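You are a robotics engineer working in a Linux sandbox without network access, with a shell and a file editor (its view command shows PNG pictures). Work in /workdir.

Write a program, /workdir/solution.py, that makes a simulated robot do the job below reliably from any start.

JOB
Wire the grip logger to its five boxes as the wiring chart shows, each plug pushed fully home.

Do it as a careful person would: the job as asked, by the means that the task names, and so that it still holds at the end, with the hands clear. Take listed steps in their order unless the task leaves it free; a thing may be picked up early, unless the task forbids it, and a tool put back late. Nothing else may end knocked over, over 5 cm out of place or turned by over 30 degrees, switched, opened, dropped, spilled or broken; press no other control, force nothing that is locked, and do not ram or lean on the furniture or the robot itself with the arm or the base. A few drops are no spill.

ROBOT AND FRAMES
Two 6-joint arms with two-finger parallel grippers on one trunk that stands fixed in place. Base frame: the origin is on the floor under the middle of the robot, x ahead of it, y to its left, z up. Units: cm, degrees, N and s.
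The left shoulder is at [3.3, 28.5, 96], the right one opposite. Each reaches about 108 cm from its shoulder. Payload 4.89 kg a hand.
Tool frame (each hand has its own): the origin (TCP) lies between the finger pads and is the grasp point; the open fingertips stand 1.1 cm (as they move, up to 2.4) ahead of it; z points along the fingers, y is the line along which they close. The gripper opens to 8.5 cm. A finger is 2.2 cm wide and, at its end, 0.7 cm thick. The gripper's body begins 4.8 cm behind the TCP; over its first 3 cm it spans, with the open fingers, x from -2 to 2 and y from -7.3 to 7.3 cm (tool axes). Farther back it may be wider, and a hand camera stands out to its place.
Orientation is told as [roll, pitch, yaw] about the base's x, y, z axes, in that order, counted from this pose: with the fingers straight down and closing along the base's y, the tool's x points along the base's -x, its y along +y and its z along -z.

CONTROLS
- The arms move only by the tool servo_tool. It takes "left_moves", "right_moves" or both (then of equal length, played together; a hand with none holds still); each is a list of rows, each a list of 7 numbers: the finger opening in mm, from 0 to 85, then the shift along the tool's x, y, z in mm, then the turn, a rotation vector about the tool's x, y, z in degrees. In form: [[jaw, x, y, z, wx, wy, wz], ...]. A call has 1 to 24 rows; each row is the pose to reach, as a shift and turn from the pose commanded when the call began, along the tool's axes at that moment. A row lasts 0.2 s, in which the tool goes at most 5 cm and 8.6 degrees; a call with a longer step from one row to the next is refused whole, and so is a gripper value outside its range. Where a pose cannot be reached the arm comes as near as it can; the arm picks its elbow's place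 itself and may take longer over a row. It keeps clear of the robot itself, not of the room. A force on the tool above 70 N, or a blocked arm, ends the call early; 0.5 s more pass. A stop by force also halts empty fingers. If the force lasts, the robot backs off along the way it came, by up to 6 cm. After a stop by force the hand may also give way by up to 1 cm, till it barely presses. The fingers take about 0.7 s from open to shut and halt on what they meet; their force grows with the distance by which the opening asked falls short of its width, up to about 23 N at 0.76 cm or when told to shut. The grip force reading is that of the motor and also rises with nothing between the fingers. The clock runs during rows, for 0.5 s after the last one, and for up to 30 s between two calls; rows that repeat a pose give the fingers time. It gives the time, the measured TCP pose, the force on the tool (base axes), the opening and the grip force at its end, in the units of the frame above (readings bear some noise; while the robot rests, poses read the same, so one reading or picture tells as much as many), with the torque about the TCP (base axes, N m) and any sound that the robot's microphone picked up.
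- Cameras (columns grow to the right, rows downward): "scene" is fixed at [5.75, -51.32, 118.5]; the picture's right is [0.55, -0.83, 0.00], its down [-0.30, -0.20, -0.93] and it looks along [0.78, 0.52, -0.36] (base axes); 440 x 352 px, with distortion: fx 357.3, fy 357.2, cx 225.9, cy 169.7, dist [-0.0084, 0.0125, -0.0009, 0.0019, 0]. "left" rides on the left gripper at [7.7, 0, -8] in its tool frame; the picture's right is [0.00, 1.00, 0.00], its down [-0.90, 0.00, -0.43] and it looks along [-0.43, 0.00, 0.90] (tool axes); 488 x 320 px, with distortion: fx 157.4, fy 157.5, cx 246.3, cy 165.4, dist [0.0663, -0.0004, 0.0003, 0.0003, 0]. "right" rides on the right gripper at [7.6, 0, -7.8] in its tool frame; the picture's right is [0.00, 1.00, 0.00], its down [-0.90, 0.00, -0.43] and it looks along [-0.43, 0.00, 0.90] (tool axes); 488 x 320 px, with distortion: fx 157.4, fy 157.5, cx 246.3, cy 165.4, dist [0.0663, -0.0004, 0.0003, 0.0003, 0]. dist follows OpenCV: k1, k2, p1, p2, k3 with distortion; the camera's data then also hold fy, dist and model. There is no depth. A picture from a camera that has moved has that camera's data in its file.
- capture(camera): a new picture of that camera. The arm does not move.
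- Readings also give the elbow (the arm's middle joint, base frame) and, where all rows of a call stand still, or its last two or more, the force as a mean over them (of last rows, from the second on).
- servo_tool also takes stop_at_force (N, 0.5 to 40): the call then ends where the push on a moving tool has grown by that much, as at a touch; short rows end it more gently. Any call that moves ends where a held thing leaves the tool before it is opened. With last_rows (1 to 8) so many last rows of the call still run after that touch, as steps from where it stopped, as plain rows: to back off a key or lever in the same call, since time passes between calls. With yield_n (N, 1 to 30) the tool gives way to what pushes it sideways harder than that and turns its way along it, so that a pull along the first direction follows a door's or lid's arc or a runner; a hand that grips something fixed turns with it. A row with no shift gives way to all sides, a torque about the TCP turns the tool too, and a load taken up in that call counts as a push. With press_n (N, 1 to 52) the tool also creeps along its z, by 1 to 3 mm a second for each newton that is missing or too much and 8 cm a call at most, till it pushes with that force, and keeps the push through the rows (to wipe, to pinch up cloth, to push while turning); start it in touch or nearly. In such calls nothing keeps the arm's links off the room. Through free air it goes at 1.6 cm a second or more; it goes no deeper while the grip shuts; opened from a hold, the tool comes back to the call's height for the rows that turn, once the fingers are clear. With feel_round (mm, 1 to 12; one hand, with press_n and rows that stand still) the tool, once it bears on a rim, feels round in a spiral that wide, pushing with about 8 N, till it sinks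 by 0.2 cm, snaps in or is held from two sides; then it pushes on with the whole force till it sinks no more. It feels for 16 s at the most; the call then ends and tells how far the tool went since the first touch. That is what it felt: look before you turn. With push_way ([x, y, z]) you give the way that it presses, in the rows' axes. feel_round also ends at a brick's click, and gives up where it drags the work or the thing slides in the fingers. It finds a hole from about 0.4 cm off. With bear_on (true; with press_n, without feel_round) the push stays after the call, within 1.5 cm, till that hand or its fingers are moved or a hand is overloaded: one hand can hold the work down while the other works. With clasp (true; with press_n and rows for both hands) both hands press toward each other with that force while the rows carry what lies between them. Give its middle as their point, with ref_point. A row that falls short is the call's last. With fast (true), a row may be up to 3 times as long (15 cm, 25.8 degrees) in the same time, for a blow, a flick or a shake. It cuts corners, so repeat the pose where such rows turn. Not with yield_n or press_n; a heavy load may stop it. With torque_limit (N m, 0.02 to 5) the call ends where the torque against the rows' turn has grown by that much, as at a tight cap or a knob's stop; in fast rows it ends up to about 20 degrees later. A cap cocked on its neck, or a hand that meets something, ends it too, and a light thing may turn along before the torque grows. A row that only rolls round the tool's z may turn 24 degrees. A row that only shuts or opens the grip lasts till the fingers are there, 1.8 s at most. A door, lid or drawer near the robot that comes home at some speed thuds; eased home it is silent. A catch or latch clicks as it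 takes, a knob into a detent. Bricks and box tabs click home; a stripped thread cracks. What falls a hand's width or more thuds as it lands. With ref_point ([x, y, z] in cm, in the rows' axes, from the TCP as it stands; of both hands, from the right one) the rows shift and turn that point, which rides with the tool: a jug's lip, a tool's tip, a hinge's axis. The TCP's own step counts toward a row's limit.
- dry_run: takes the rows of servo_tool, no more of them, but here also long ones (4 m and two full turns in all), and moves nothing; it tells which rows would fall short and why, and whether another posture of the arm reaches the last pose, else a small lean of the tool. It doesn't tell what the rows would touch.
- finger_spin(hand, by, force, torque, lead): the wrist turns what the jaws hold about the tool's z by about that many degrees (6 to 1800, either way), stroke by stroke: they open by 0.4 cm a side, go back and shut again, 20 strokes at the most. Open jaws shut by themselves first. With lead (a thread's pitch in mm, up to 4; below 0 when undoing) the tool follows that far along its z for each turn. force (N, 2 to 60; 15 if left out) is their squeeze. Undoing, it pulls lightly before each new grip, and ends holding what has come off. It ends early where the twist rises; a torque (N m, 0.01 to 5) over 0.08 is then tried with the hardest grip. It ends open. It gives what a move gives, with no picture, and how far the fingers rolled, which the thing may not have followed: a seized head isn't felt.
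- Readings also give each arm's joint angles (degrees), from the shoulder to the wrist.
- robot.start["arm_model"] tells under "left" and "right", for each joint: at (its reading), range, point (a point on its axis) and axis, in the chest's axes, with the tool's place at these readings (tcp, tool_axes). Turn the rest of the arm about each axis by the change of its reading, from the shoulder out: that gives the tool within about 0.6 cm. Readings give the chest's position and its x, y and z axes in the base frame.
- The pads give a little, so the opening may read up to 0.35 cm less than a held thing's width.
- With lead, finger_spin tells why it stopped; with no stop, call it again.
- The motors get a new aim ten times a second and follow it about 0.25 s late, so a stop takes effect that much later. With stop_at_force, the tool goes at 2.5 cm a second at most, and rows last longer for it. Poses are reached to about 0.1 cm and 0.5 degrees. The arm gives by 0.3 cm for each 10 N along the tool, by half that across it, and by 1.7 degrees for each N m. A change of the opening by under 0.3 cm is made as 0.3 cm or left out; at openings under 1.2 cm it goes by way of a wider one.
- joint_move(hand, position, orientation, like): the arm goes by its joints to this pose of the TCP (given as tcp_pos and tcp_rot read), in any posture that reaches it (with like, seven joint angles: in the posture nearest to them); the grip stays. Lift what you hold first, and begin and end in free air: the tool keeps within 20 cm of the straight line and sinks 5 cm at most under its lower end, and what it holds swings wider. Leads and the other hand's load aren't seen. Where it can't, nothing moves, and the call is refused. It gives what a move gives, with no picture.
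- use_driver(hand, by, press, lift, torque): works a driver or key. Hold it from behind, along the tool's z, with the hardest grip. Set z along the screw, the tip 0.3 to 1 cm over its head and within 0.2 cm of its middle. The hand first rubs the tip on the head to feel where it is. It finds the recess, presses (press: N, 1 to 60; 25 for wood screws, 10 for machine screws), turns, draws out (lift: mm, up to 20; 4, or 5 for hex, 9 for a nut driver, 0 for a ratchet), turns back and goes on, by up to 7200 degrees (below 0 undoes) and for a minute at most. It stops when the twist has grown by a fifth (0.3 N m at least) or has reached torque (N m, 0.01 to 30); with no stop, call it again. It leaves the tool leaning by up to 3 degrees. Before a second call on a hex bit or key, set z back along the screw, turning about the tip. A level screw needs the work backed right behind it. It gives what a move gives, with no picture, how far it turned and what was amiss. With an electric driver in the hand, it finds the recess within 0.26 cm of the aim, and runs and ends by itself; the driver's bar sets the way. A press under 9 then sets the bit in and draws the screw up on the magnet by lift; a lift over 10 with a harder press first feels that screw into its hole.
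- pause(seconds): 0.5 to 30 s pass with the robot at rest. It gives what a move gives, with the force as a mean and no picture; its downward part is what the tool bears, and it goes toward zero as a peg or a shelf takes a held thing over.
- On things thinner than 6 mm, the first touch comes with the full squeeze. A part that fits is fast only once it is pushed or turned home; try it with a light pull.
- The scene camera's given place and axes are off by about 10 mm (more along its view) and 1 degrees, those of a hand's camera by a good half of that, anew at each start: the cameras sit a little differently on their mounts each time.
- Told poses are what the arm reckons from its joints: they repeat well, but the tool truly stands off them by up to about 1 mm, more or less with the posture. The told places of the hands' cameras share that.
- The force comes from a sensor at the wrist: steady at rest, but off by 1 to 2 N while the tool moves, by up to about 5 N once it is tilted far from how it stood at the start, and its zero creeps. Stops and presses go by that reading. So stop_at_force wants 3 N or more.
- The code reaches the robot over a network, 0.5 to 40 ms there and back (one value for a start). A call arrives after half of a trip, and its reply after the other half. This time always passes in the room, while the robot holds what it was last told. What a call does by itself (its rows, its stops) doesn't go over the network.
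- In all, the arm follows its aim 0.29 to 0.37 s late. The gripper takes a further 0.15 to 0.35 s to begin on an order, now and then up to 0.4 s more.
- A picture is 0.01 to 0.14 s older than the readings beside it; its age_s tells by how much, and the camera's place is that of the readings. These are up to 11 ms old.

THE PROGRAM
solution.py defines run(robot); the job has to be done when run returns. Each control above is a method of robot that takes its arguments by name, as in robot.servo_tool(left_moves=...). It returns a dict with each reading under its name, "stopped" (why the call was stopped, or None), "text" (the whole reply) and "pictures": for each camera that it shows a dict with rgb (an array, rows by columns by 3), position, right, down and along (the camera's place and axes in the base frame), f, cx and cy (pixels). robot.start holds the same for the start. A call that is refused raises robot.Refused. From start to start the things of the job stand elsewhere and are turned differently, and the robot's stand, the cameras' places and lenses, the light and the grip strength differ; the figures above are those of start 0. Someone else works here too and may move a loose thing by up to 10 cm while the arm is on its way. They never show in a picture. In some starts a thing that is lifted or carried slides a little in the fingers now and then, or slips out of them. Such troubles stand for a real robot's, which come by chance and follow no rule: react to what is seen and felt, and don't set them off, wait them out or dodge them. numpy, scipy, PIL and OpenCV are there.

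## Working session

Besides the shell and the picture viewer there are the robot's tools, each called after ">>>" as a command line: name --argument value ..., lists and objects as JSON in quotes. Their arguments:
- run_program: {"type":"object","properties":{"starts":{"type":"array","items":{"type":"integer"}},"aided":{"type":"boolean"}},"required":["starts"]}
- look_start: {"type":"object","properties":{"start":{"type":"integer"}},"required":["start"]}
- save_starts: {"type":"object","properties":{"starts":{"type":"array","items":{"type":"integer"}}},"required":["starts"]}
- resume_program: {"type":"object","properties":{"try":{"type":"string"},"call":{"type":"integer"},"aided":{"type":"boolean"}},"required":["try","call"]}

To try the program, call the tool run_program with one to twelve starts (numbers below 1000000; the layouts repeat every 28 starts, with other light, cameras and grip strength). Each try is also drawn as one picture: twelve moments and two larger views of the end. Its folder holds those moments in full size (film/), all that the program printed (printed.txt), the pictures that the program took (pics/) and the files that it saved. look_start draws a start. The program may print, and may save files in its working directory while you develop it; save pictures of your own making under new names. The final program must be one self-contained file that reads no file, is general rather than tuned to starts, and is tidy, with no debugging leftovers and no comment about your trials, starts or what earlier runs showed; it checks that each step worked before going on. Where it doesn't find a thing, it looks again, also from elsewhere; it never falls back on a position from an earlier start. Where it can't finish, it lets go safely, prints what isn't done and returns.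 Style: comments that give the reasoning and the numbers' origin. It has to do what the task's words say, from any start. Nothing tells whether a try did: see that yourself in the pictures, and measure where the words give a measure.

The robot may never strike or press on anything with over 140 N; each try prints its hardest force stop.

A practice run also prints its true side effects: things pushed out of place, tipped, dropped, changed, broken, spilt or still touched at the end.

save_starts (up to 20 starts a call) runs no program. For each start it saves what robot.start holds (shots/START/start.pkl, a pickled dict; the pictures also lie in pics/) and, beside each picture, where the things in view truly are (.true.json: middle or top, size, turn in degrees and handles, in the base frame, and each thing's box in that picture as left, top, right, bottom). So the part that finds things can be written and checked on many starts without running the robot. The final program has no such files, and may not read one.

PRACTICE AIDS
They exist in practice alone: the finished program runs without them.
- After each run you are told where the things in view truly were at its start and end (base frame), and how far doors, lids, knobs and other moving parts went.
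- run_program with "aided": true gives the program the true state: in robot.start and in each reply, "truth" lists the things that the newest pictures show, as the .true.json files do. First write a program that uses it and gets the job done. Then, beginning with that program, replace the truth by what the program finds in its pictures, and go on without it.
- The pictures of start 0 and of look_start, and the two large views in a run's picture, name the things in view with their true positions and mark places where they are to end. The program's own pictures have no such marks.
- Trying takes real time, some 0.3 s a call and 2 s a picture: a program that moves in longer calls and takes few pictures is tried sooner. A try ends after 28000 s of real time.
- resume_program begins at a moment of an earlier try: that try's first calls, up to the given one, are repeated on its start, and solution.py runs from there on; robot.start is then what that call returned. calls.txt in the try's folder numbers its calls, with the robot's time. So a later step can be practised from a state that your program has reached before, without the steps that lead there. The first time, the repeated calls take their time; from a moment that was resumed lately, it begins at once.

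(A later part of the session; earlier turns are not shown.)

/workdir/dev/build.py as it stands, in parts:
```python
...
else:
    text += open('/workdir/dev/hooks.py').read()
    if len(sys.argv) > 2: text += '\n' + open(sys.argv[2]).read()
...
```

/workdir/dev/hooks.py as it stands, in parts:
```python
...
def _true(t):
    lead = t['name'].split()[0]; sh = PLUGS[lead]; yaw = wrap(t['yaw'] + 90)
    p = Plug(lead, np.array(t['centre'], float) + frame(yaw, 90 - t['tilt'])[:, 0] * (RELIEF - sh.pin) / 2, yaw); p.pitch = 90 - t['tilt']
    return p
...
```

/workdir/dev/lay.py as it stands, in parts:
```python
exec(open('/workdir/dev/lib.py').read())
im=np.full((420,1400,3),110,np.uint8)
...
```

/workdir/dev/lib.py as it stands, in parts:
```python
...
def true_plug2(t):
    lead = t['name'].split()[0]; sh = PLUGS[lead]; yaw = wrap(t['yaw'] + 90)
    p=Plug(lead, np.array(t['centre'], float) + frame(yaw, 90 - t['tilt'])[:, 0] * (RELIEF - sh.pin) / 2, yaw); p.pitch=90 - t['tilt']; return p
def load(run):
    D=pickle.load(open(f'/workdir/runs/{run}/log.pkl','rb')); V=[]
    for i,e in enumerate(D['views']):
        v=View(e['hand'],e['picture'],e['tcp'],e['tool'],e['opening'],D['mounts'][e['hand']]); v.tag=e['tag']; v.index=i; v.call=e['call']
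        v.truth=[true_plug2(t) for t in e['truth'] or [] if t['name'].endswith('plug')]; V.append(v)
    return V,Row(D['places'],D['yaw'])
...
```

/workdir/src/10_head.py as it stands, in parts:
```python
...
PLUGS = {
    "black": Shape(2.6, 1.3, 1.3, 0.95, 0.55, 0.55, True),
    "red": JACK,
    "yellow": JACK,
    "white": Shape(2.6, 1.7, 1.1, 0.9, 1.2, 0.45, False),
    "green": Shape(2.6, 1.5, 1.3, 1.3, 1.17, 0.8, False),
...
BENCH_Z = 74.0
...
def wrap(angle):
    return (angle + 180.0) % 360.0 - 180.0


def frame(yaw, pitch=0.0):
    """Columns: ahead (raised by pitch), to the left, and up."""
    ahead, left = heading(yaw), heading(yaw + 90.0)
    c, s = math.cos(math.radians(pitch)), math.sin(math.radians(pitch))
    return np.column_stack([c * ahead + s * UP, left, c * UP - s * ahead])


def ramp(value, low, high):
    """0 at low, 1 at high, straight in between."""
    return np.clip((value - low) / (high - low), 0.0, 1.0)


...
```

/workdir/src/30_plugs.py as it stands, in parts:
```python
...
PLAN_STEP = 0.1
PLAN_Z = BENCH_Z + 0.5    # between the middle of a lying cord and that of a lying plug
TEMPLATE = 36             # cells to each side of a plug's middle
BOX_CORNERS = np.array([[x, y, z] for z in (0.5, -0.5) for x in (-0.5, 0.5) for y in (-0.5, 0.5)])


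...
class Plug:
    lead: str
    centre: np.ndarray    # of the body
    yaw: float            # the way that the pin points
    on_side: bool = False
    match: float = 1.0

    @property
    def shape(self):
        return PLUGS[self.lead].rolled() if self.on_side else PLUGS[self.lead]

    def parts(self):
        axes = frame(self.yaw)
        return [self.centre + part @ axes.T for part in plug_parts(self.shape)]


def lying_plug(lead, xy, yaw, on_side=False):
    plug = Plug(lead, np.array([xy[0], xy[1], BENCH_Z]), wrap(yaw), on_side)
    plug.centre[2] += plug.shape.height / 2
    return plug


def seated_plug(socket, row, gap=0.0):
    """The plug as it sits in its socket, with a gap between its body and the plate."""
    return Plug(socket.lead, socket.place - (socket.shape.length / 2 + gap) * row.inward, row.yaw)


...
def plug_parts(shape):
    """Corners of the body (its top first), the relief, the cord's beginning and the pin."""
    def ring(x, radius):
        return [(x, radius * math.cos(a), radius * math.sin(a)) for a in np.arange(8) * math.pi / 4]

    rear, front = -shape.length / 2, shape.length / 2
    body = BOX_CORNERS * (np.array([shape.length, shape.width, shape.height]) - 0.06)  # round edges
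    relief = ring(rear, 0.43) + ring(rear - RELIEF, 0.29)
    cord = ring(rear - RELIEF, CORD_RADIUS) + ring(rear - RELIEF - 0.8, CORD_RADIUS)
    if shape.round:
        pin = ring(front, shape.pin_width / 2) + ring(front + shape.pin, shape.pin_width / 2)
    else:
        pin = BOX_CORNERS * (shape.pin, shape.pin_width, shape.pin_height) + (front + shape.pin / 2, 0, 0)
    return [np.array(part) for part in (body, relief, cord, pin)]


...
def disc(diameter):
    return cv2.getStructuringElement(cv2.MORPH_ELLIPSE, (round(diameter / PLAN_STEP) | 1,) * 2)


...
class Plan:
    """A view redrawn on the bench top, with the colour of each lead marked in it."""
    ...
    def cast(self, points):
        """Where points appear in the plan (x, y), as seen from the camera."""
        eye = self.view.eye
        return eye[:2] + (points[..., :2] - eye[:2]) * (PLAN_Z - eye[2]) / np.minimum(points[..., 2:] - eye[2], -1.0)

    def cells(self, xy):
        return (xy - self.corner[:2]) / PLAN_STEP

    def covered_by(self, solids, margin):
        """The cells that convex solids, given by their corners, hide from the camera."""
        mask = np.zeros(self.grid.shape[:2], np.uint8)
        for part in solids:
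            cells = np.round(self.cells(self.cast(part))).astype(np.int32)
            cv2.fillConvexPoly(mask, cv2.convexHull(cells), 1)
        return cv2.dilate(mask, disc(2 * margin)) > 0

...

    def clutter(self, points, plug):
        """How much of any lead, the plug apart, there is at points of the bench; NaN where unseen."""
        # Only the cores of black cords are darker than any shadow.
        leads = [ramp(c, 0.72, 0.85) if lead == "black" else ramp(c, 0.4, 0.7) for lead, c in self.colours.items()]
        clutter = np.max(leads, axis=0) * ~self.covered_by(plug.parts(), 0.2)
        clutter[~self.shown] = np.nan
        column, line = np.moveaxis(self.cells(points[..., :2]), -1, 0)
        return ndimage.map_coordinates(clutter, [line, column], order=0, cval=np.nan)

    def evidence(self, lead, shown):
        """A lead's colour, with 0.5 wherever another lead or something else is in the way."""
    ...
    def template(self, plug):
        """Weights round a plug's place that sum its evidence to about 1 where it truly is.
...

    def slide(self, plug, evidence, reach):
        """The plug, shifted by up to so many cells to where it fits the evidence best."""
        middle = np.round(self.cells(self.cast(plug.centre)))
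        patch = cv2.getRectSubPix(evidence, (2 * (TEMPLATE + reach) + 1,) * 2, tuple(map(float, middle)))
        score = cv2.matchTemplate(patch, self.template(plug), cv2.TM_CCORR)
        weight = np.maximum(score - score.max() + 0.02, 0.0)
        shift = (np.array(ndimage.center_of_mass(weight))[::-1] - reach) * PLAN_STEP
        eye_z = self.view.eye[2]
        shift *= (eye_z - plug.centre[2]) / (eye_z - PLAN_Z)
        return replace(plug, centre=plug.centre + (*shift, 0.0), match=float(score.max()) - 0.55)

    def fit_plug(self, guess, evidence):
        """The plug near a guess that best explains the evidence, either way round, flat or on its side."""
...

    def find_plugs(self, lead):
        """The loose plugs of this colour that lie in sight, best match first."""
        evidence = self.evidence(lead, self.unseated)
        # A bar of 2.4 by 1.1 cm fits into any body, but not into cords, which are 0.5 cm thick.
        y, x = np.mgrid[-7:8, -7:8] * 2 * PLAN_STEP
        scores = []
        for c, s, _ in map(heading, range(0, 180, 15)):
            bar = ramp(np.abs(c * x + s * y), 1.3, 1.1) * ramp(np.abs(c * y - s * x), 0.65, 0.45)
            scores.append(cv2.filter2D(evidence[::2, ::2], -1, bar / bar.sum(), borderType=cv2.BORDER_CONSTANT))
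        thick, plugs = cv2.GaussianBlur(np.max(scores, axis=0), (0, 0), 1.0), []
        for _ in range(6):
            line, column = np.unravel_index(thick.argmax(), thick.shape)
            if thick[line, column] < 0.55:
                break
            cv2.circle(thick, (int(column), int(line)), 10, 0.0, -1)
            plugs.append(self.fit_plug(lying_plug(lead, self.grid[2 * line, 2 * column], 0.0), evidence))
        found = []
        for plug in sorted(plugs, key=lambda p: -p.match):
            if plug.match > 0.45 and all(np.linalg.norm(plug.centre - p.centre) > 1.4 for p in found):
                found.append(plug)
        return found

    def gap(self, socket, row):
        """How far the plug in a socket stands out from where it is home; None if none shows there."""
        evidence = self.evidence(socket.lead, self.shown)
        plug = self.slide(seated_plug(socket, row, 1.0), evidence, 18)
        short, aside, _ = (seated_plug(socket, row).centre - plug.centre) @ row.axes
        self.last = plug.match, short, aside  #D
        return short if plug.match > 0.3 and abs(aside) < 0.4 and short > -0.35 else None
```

View /workdir/view/a.png

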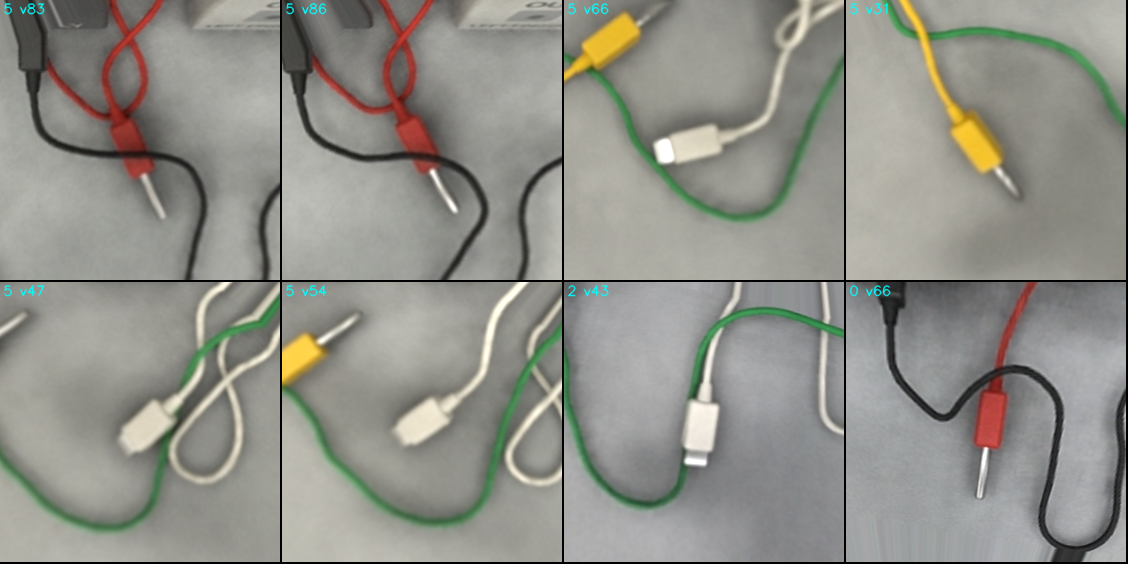

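```bash
cd /workdir; cp -r src dev/src_v2; python3 - <<'E'
import re
p='src/30_plugs.py'; s=open(p).read()
def rep(a,b):
    global s
    assert s.count(a)==1,(s.count(a),a); s=s.replace(a,b)
rep('''    on_side: bool = False
    match: float = 1.0
''','''    on_side: bool = False
    pitch: float = 0.0    # how far the pin points upwards
    match: float = 1.0
''')
rep('''    def parts(self):
        axes = frame(self.yaw)
        return [self.centre + part @ axes.T for part in plug_parts(self.shape)]


def lying_plug(lead, xy, yaw, on_side=False):
    plug = Plug(lead, np.array([xy[0], xy[1], BENCH_Z]), wrap(yaw), on_side)
    plug.centre[2] += plug.shape.height / 2
    return plug
''','''    @property
    def axes(self):
        return frame(self.yaw, self.pitch)

    def parts(self):
        axes = self.axes
        return [self.centre + part @ axes.T for part in plug_parts(self.shape)]


def lying_plug(lead, xy, yaw, on_side=False, pitch=0.0):
    """A plug that touches the bench with the lowest of its stiff parts."""
    plug = Plug(lead, np.array([xy[0], xy[1], 0.0]), wrap(yaw), on_side, pitch)
    body, relief, _, pin = plug.parts()
    plug.centre[2] = BENCH_Z - min(body[:, 2].min() - EDGE, relief[:, 2].min(), pin[:, 2].min())
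    return plug
''')
rep('''TEMPLATE = 36             # cells to each side of a plug's middle
''','''TEMPLATE = 36             # cells to each side of a plug's middle
EDGE = 0.03               # by which a body's round edges make its outline smaller
''')
rep("shape.height]) - 0.06)  # round edges","shape.height]) - 2 * EDGE)")
rep('''        leads = [ramp(c, 0.72, 0.85) if lead == "black" else ramp(c, 0.4, 0.7) for lead, c in self.colours.items()]
        clutter = np.max(leads, axis=0) * ~self.covered_by(plug.parts(), 0.2)
        clutter[~self.shown] = np.nan
''','''        parts = plug.parts()
        # The plug's own sides and pin may look black or white; only on its top is that another lead.
        top = cv2.erode(self.covered_by([parts[0][:4]], 0.0).astype(np.uint8), disc(0.4)) > 0
        around = ~self.covered_by(parts, 0.2)
        clutter = np.max([self.surely(lead) * (around if lead == plug.lead else around | top) for lead in PLUGS], axis=0)
        clutter[~self.shown] = np.nan
''')
rep('''        # Only the cores of black cords are darker than any shadow.
''','')
rep('''    def clutter(self, points, plug):''','''    def surely(self, lead):
        """Where a lead is beyond doubt. Only the cores of black cords are darker than any shadow."""
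        return ramp(self.colours[lead], *((0.72, 0.85) if lead == "black" else (0.4, 0.7)))

    def clutter(self, points, plug):''')
i=s.index('    def slide(self, plug, evidence, reach):'); j=s.index('    def find_plugs(self, lead):')
s=s[:i]+'''    def scores(self, plug, evidence, reach):
        """How well the plug fits the evidence when it is shifted by up to so many cells."""
        middle = np.round(self.cells(self.cast(plug.centre)))
        patch = cv2.getRectSubPix(evidence, (2 * (TEMPLATE + reach) + 1,) * 2, tuple(map(float, middle)))
        return cv2.matchTemplate(patch, self.template(plug), cv2.TM_CCORR) - 0.55

'''+s[j:]
rep('''            plugs.append(self.fit_plug(lying_plug(lead, self.grid[2 * line, 2 * column], 0.0), evidence))
''','''            guess = lying_plug(lead, self.grid[2 * line, 2 * column], 0.0)
            guess = fitter.best(turned(guess, *range(0, 360, 18)), 15)
            plugs.append(fitter.best(turned(fitter.either_way(guess), -4, -2, 0, 2, 4), 3))
''')
rep('''        evidence = self.evidence(lead, self.unseated)
        # A bar''','''        evidence = self.evidence(lead, self.unseated)
        fitter = Fitter({self: evidence})
        # A bar''')
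rep('''        evidence = self.evidence(socket.lead, self.shown)
        plug = self.slide(seated_plug(socket, row, 1.0), evidence, 18)
        short, aside, _ = (seated_plug(socket, row).centre - plug.centre) @ row.axes
        self.last = plug.match, short, aside  #D
        return short if plug.match > 0.3 and abs(aside) < 0.4 and short > -0.35 else None
''','''        plug = Fitter({self: self.evidence(socket.lead, self.shown)}).slide(seated_plug(socket, row, 1.0), 18)
        # The housing's edge hides the body's front, which moves the best fit back by 0.15 cm.
        short, aside, _ = (seated_plug(socket, row, 0.15).centre - plug.centre) @ row.axes
        self.last = plug.match, short, aside  #D
        return short if plug.match > 0.2 and abs(aside) < 0.4 and short > -0.45 else None


def turned(plug, *angles):
    return [replace(plug, yaw=wrap(plug.yaw + angle)) for angle in angles]


class Fitter:
    """Fits a plug's outline to the evidence of its lead in one plan or in several."""

    def __init__(self, evidence):
        self.evidence = evidence      # for each plan

    def slide(self, plug, reach):
        """The plug, shifted by up to so many cells to where it fits best."""
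        score = np.mean([plan.scores(plug, seen, reach) for plan, seen in self.evidence.items()], axis=0)
        weight = np.maximum(score - score.max() + 0.02, 0.0)
        shift = (np.array(ndimage.center_of_mass(weight))[::-1] - reach) * PLAN_STEP
        eye_z = np.mean([plan.view.eye[2] for plan in self.evidence])
        shift *= (eye_z - plug.centre[2]) / (eye_z - PLAN_Z)
        return replace(plug, centre=plug.centre + (*shift, 0.0), match=float(score.max()))

    def best(self, plugs, reach):
        """The one that fits best; few plugs lie on their side, so that needs a clear lead."""
        return max((self.slide(plug, reach) for plug in plugs), key=lambda p: p.match - 0.05 * p.on_side)

    def either_way(self, guess):
        """The best plug along the guess's line: either way round and, where that shows, flat or on its side."""
        ways = [lying_plug(guess.lead, guess.centre, guess.yaw + angle, on_side)
                for angle in (-7, 0, 7, 173, 180, 187) for on_side in {False, guess.lead == "white"}]
        return self.best(ways, 9)

    def with_pitch(self, guess):
        """The plug as it truly lies. A cord may hold its tail or its nose up, which takes two plans to see."""
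        def pitched(plug, pitches, angles):
            return [lying_plug(plug.lead, plug.centre, plug.yaw + angle, plug.on_side, pitch)
                    for pitch in pitches for angle in angles]

        plug = self.best(pitched(self.either_way(guess), range(-20, 13, 4), (-5, 0, 5)), 5)
        return self.best(pitched(plug, plug.pitch + np.arange(-3.0, 3.1, 1.5), (-3, -1.5, 0, 1.5, 3)), 3)
''')
open(p,'w').write(s)

p='dev/lib.py'; s=open(p).read()
s=s.replace("yaw); p.pitch=90 - t['tilt']; return p","yaw); p.pitch=t['tilt']-90; return p").replace("frame(yaw, 90 - t['tilt'])","frame(yaw, t['tilt']-90)")
open(p,'w').write(s)
p='dev/hooks.py'; s=open(p).read()
s=s.replace("p.pitch = 90 - t['tilt']","p.pitch = t['tilt'] - 90").replace("frame(yaw, 90 - t['tilt'])","frame(yaw, t['tilt'] - 90)")
open(p,'w').write(s)
E
cat > dev/pitch0.py <<'E'
exec(open('/workdir/dev/lib.py').read())
for run in sys.argv[1:]:
    V,row=load(run); out=[]
    for a,b in zip(V[13:],V[14:]):
        if a.tag or b.tag or b.tcp[2]<86 or a.tcp[2]<86 or b.eye[2]>98: continue
        Q=[q for q in b.truth if q.centre[2]<76.2 and np.linalg.norm((q.centre-b.eye)[:2])<7]
        if not Q: continue
        for s in row.sockets: s.filled=any(q.lead==s.lead and np.linalg.norm(q.centre-s.place)<2.6 and q.centre[2]>77 for q in b.truth)
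        q=min(Q,key=lambda q:np.linalg.norm((q.centre-b.eye)[:2]))
        if not any(np.linalg.norm(q.centre-r.centre)<.05 for r in a.truth): continue
        d=((a.eye-q.centre)/(a.eye[2]-75)-(b.eye-q.centre)/(b.eye[2]-75))@frame(q.yaw)
        if np.linalg.norm(d[:2])<.25: continue
        P=[Plan(a,row),Plan(b,row)]; t=time.time()
        p=Fitter({k:k.evidence(q.lead,k.unseated) for k in P}).with_pitch(lying_plug(q.lead,q.centre,q.yaw))
        print(run[-1],b.index,q.lead[0],'base %.2f %.2f'%(d[0],d[1]),'true %.0f z%.2f'%(q.pitch,q.centre[2]-74),'est %.0f'%p.pitch,(p.centre-q.centre)@frame(q.yaw),'%.0f'%wrap(p.yaw-q.yaw),'m%.2f'%p.match)
print(time.time()-t)
E
export OMP_NUM_THREADS=1 OPENBLAS_NUM_THREADS=1; (python3 dev/pitch0.py 011_start0 011_start1 > /tmp/p0 &  python3 dev/pitch0.py 011_start2 011_start5 > /tmp/p1; wait); cat /tmp/p0 /tmp/p1
```

```text
0 15 g base 0.37 -0.33 true 0 z0.60 est 0 [-0.08  0.11  0.05] 0 m0.92
0 23 y base -0.01 -0.26 true 0 z0.70 est 0 [-0.02  0.11  0.05] 0 m0.87
0 27 y base 0.13 -0.36 true 0 z0.70 est 0 [-0.06  0.04  0.05] 0 m0.84
0 35 w base 0.23 0.28 true 0 z0.50 est 0 [0.75 0.05 0.05] 2 m0.80
0 39 w base 0.16 0.60 true -3 z0.69 est -6 [-0.1   0.08 -0.  ] 0 m0.93
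0 46 w base 0.43 0.22 true 0 z0.50 est 7 [-0.   0.1  0.2] 2 m0.86
0 54 b base 0.13 0.26 true 0 z0.60 est 0 [-0.04 -0.    0.05] 0 m0.80
0 63 r base 0.28 -0.21 true 0 z0.80 est 6 [-0.16  0.03  0.11] 0 m0.75
0 66 r base 0.33 -0.20 true 0 z0.70 est 15 [-0.13 -0.02  0.41] -2 m0.79
0 70 r base -0.20 -0.51 true 1 z0.98 est -6 [ 0.03  0.04 -0.07] 4 m0.79
0 74 r base -0.19 -0.33 true 0 z0.70 est 2 [-0.01  0.04  0.11] 0 m0.74
0 78 r base 0.23 0.35 true 0 z0.70 est -2 [ 0.01 -0.    0.09] 0 m0.88
0 89 b base 0.70 -0.81 true -2 z0.80 est 0 [-0.03  0.   -0.15] 0 m0.68
1 15 g base 0.31 0.26 true 3 z0.70 est 2 [-0.13 -0.19  0.01] 0 m0.91
1 27 y base 0.11 -0.41 true 0 z0.70 est 0 [-0.28 -0.21  0.05] 0 m0.83
1 35 w base 0.14 0.25 true -2 z0.59 est 3 [ 0.04 -0.2   0.02] 2 m0.98
1 39 w base 0.12 0.38 true 0 z0.50 est 0 [-0.07 -0.11  0.05] 0 m0.93
1 43 w base 0.77 0.14 true 0 z0.50 est 0 [-0.24 -0.13  0.05] 0 m0.90
1 47 b base 0.42 0.20 true 0 z0.60 est 6 [-0.15 -0.34  0.17] 0 m0.68
1 51 b base 0.33 0.48 true 0 z0.60 est -7 [ 0.   -0.03  0.2 ] -2 m0.81
1 55 b base 0.26 -0.30 true 0 z0.60 est 15 [-0.36 -0.18  0.36] -4 m0.77
1 59 b base 0.43 -0.32 true 0 z0.60 est 0 [-0.3   0.04  0.05] -2 m0.60
1 63 r base 0.19 -0.27 true 0 z0.70 est 2 [-0.12  0.01  0.09] 2 m0.71
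1 67 r base 0.33 -0.10 true 0 z0.70 est 0 [ 0.19 -0.07  0.05] 0 m0.69
1.01497220993042
2 19 g base 0.26 -0.28 true 0 z0.60 est 0 [-0.11  0.02  0.05] 0 m0.91
2 23 g base 0.29 0.32 true 0 z0.60 est -2 [-0.07  0.1   0.1 ] 0 m0.99
2 31 y base 0.15 -0.43 true 0 z0.70 est 0 [-0.07 -0.05  0.05] 0 m0.84
2 35 y base 0.25 0.10 true 0 z0.70 est 12 [-0.07  0.03  0.34] 0 m0.88
2 39 w base 0.25 0.14 true 0 z0.50 est 6 [ 0.04 -0.06  0.17] 0 m0.98
2 43 w base 0.40 0.32 true 0 z0.80 est -4 [-0.03  0.05 -0.16] 2 m0.91
2 46 w base 0.09 0.36 true -1 z0.80 est 0 [ 0.01  0.   -0.25] 2 m0.93
2 49 w base 0.05 0.34 true -1 z0.80 est 9 [ 0.1   0.05 -0.06] 5 m0.91
2 50 w base 0.36 0.03 true -1 z0.80 est 15 [0.13 0.04 0.13] 2 m0.83
2 53 w base 0.45 -0.42 true 0 z0.50 est 0 [ 0.01 -0.    0.05] -2 m0.93
2 65 b base 0.27 0.21 true 0 z0.60 est 7 [-0.09  0.01  0.2 ] 2 m0.85
2 69 b base 0.41 0.51 true 0 z0.60 est 2 [-0.03 -0.01  0.08] 0 m0.86
2 73 b base 0.35 -0.29 true 0 z0.60 est 0 [-0.14 -0.03  0.05] 0 m0.84
2 77 r base 0.37 -0.35 true 0 z0.70 est 2 [-0.09 -0.07  0.09] 0 m0.87
2 81 r base 0.72 -0.14 true 0 z0.70 est 15 [ 0.05 -0.02  0.41] -2 m0.87
5 19 g base 0.52 -0.33 true -1 z0.70 est 0 [-0.19  0.07 -0.05] -2 m0.89
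5 23 g base 0.57 -0.01 true 0 z0.60 est 15 [-0.14  0.03  0.36] 0 m0.95
5 27 y base 0.25 -0.14 true 0 z0.70 est 15 [-0.04  0.06  0.41] 0 m0.83
5 31 y base 0.21 -0.46 true -13 z1.30 est -10 [-0.04 -0.09 -0.24] 2 m0.80
5 36 y base 0.26 0.34 true 0 z0.70 est 0 [ 0.02 -0.1   0.05] 0 m0.81
5 40 w base 0.30 -0.19 true -2 z0.79 est 7 [ 0.07 -0.07 -0.09] 0 m0.99
5 43 w base 0.24 -0.19 true -2 z0.79 est -4 [-0.05 -0.03 -0.16] 0 m1.00
5 47 w base 0.23 0.52 true -9 z0.98 est -14 [-0.12  0.01 -0.13] 2 m0.97
5 54 w base 0.07 0.63 true -18 z0.95 est -20 [-0.12  0.17  0.01] 0 m1.02
5 61 w base 0.54 -0.36 true 0 z0.50 est 0 [ 0.04 -0.    0.05] -2 m0.93
5 65 w base 0.18 0.32 true 0 z0.50 est -2 [-0.05  0.07  0.08] 0 m0.93
5 66 w base -0.35 0.00 true 0 z0.50 est 0 [-0.03  0.02  0.05] 0 m0.87
5 71 b base 0.20 0.19 true 0 z0.60 est 3 [-0.28 -0.06  0.12] 0 m0.79
5 75 b base 0.24 0.33 true 0 z0.60 est 0 [-0.19 -0.05  0.05] -2 m0.71
5 79 b base 0.27 -0.25 true 0 z0.60 est -6 [-0.21  0.01  0.17] 0 m0.71
5 83 r base 0.48 -0.37 true 0 z0.80 est 10 [-0.16 -0.16  0.18] 0 m0.70
5 86 r base 0.42 -0.45 true 0 z0.70 est 0 [-0.26 -0.06  0.05] 0 m0.69
5 90 r base 0.02 -0.52 true 0 z0.70 est 6 [-0.17 -0.02  0.19] 0 m0.70
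5 94 r base 0.19 0.52 true 0 z0.70 est 2 [-0.1  -0.14  0.09] -2 m0.80
5 98 r base 0.41 -0.29 true 4 z1.14 est -8 [-0.23 -0.04 -0.19] -5 m0.73
5 101 r base 0.36 -0.27 true 5 z1.12 est 15 [-0.11  0.01 -0.02] -12 m0.75
5 104 r base 0.23 -0.43 true 5 z0.92 est 15 [0.05 0.49 0.18] -15 m0.25
5 108 r base 0.23 -0.38 true 5 z1.02 est -11 [0.15 0.59 0.15] -15 m0.56
5 113 r base 0.18 -0.40 true 5 z1.02 est -11 [0.13 0.58 0.15] -15 m0.57
5 118 r base 0.18 -0.40 true 5 z1.02 est -11 [0.13 0.59 0.15] -15 m0.57
5 129 w base -0.38 -0.50 true -23 z2.14 est -23 [ 0.07 -0.06 -0.73] -4 m0.68
5 130 y base -0.51 0.38 true -3 z0.85 est -6 [-0.09 -0.    0.04] -2 m0.71
5 138 w base 0.30 -0.32 true 2 z1.61 est 15 [ 0.01  0.14 -0.68] -5 m0.75
5 163 b base 0.51 -1.04 true -10 z0.98 est -10 [-0.06 -0.16 -0.11] -2 m0.72
5 168 w base -0.45 -0.69 true 0 z0.50 est -4 [-0.07 -0.03  0.14] 0 m0.90
5 187 w base -0.44 -0.65 true 0 z0.50 est -8 [-0.11 -0.07  0.22] 2 m0.91
1.2170217037200928
```

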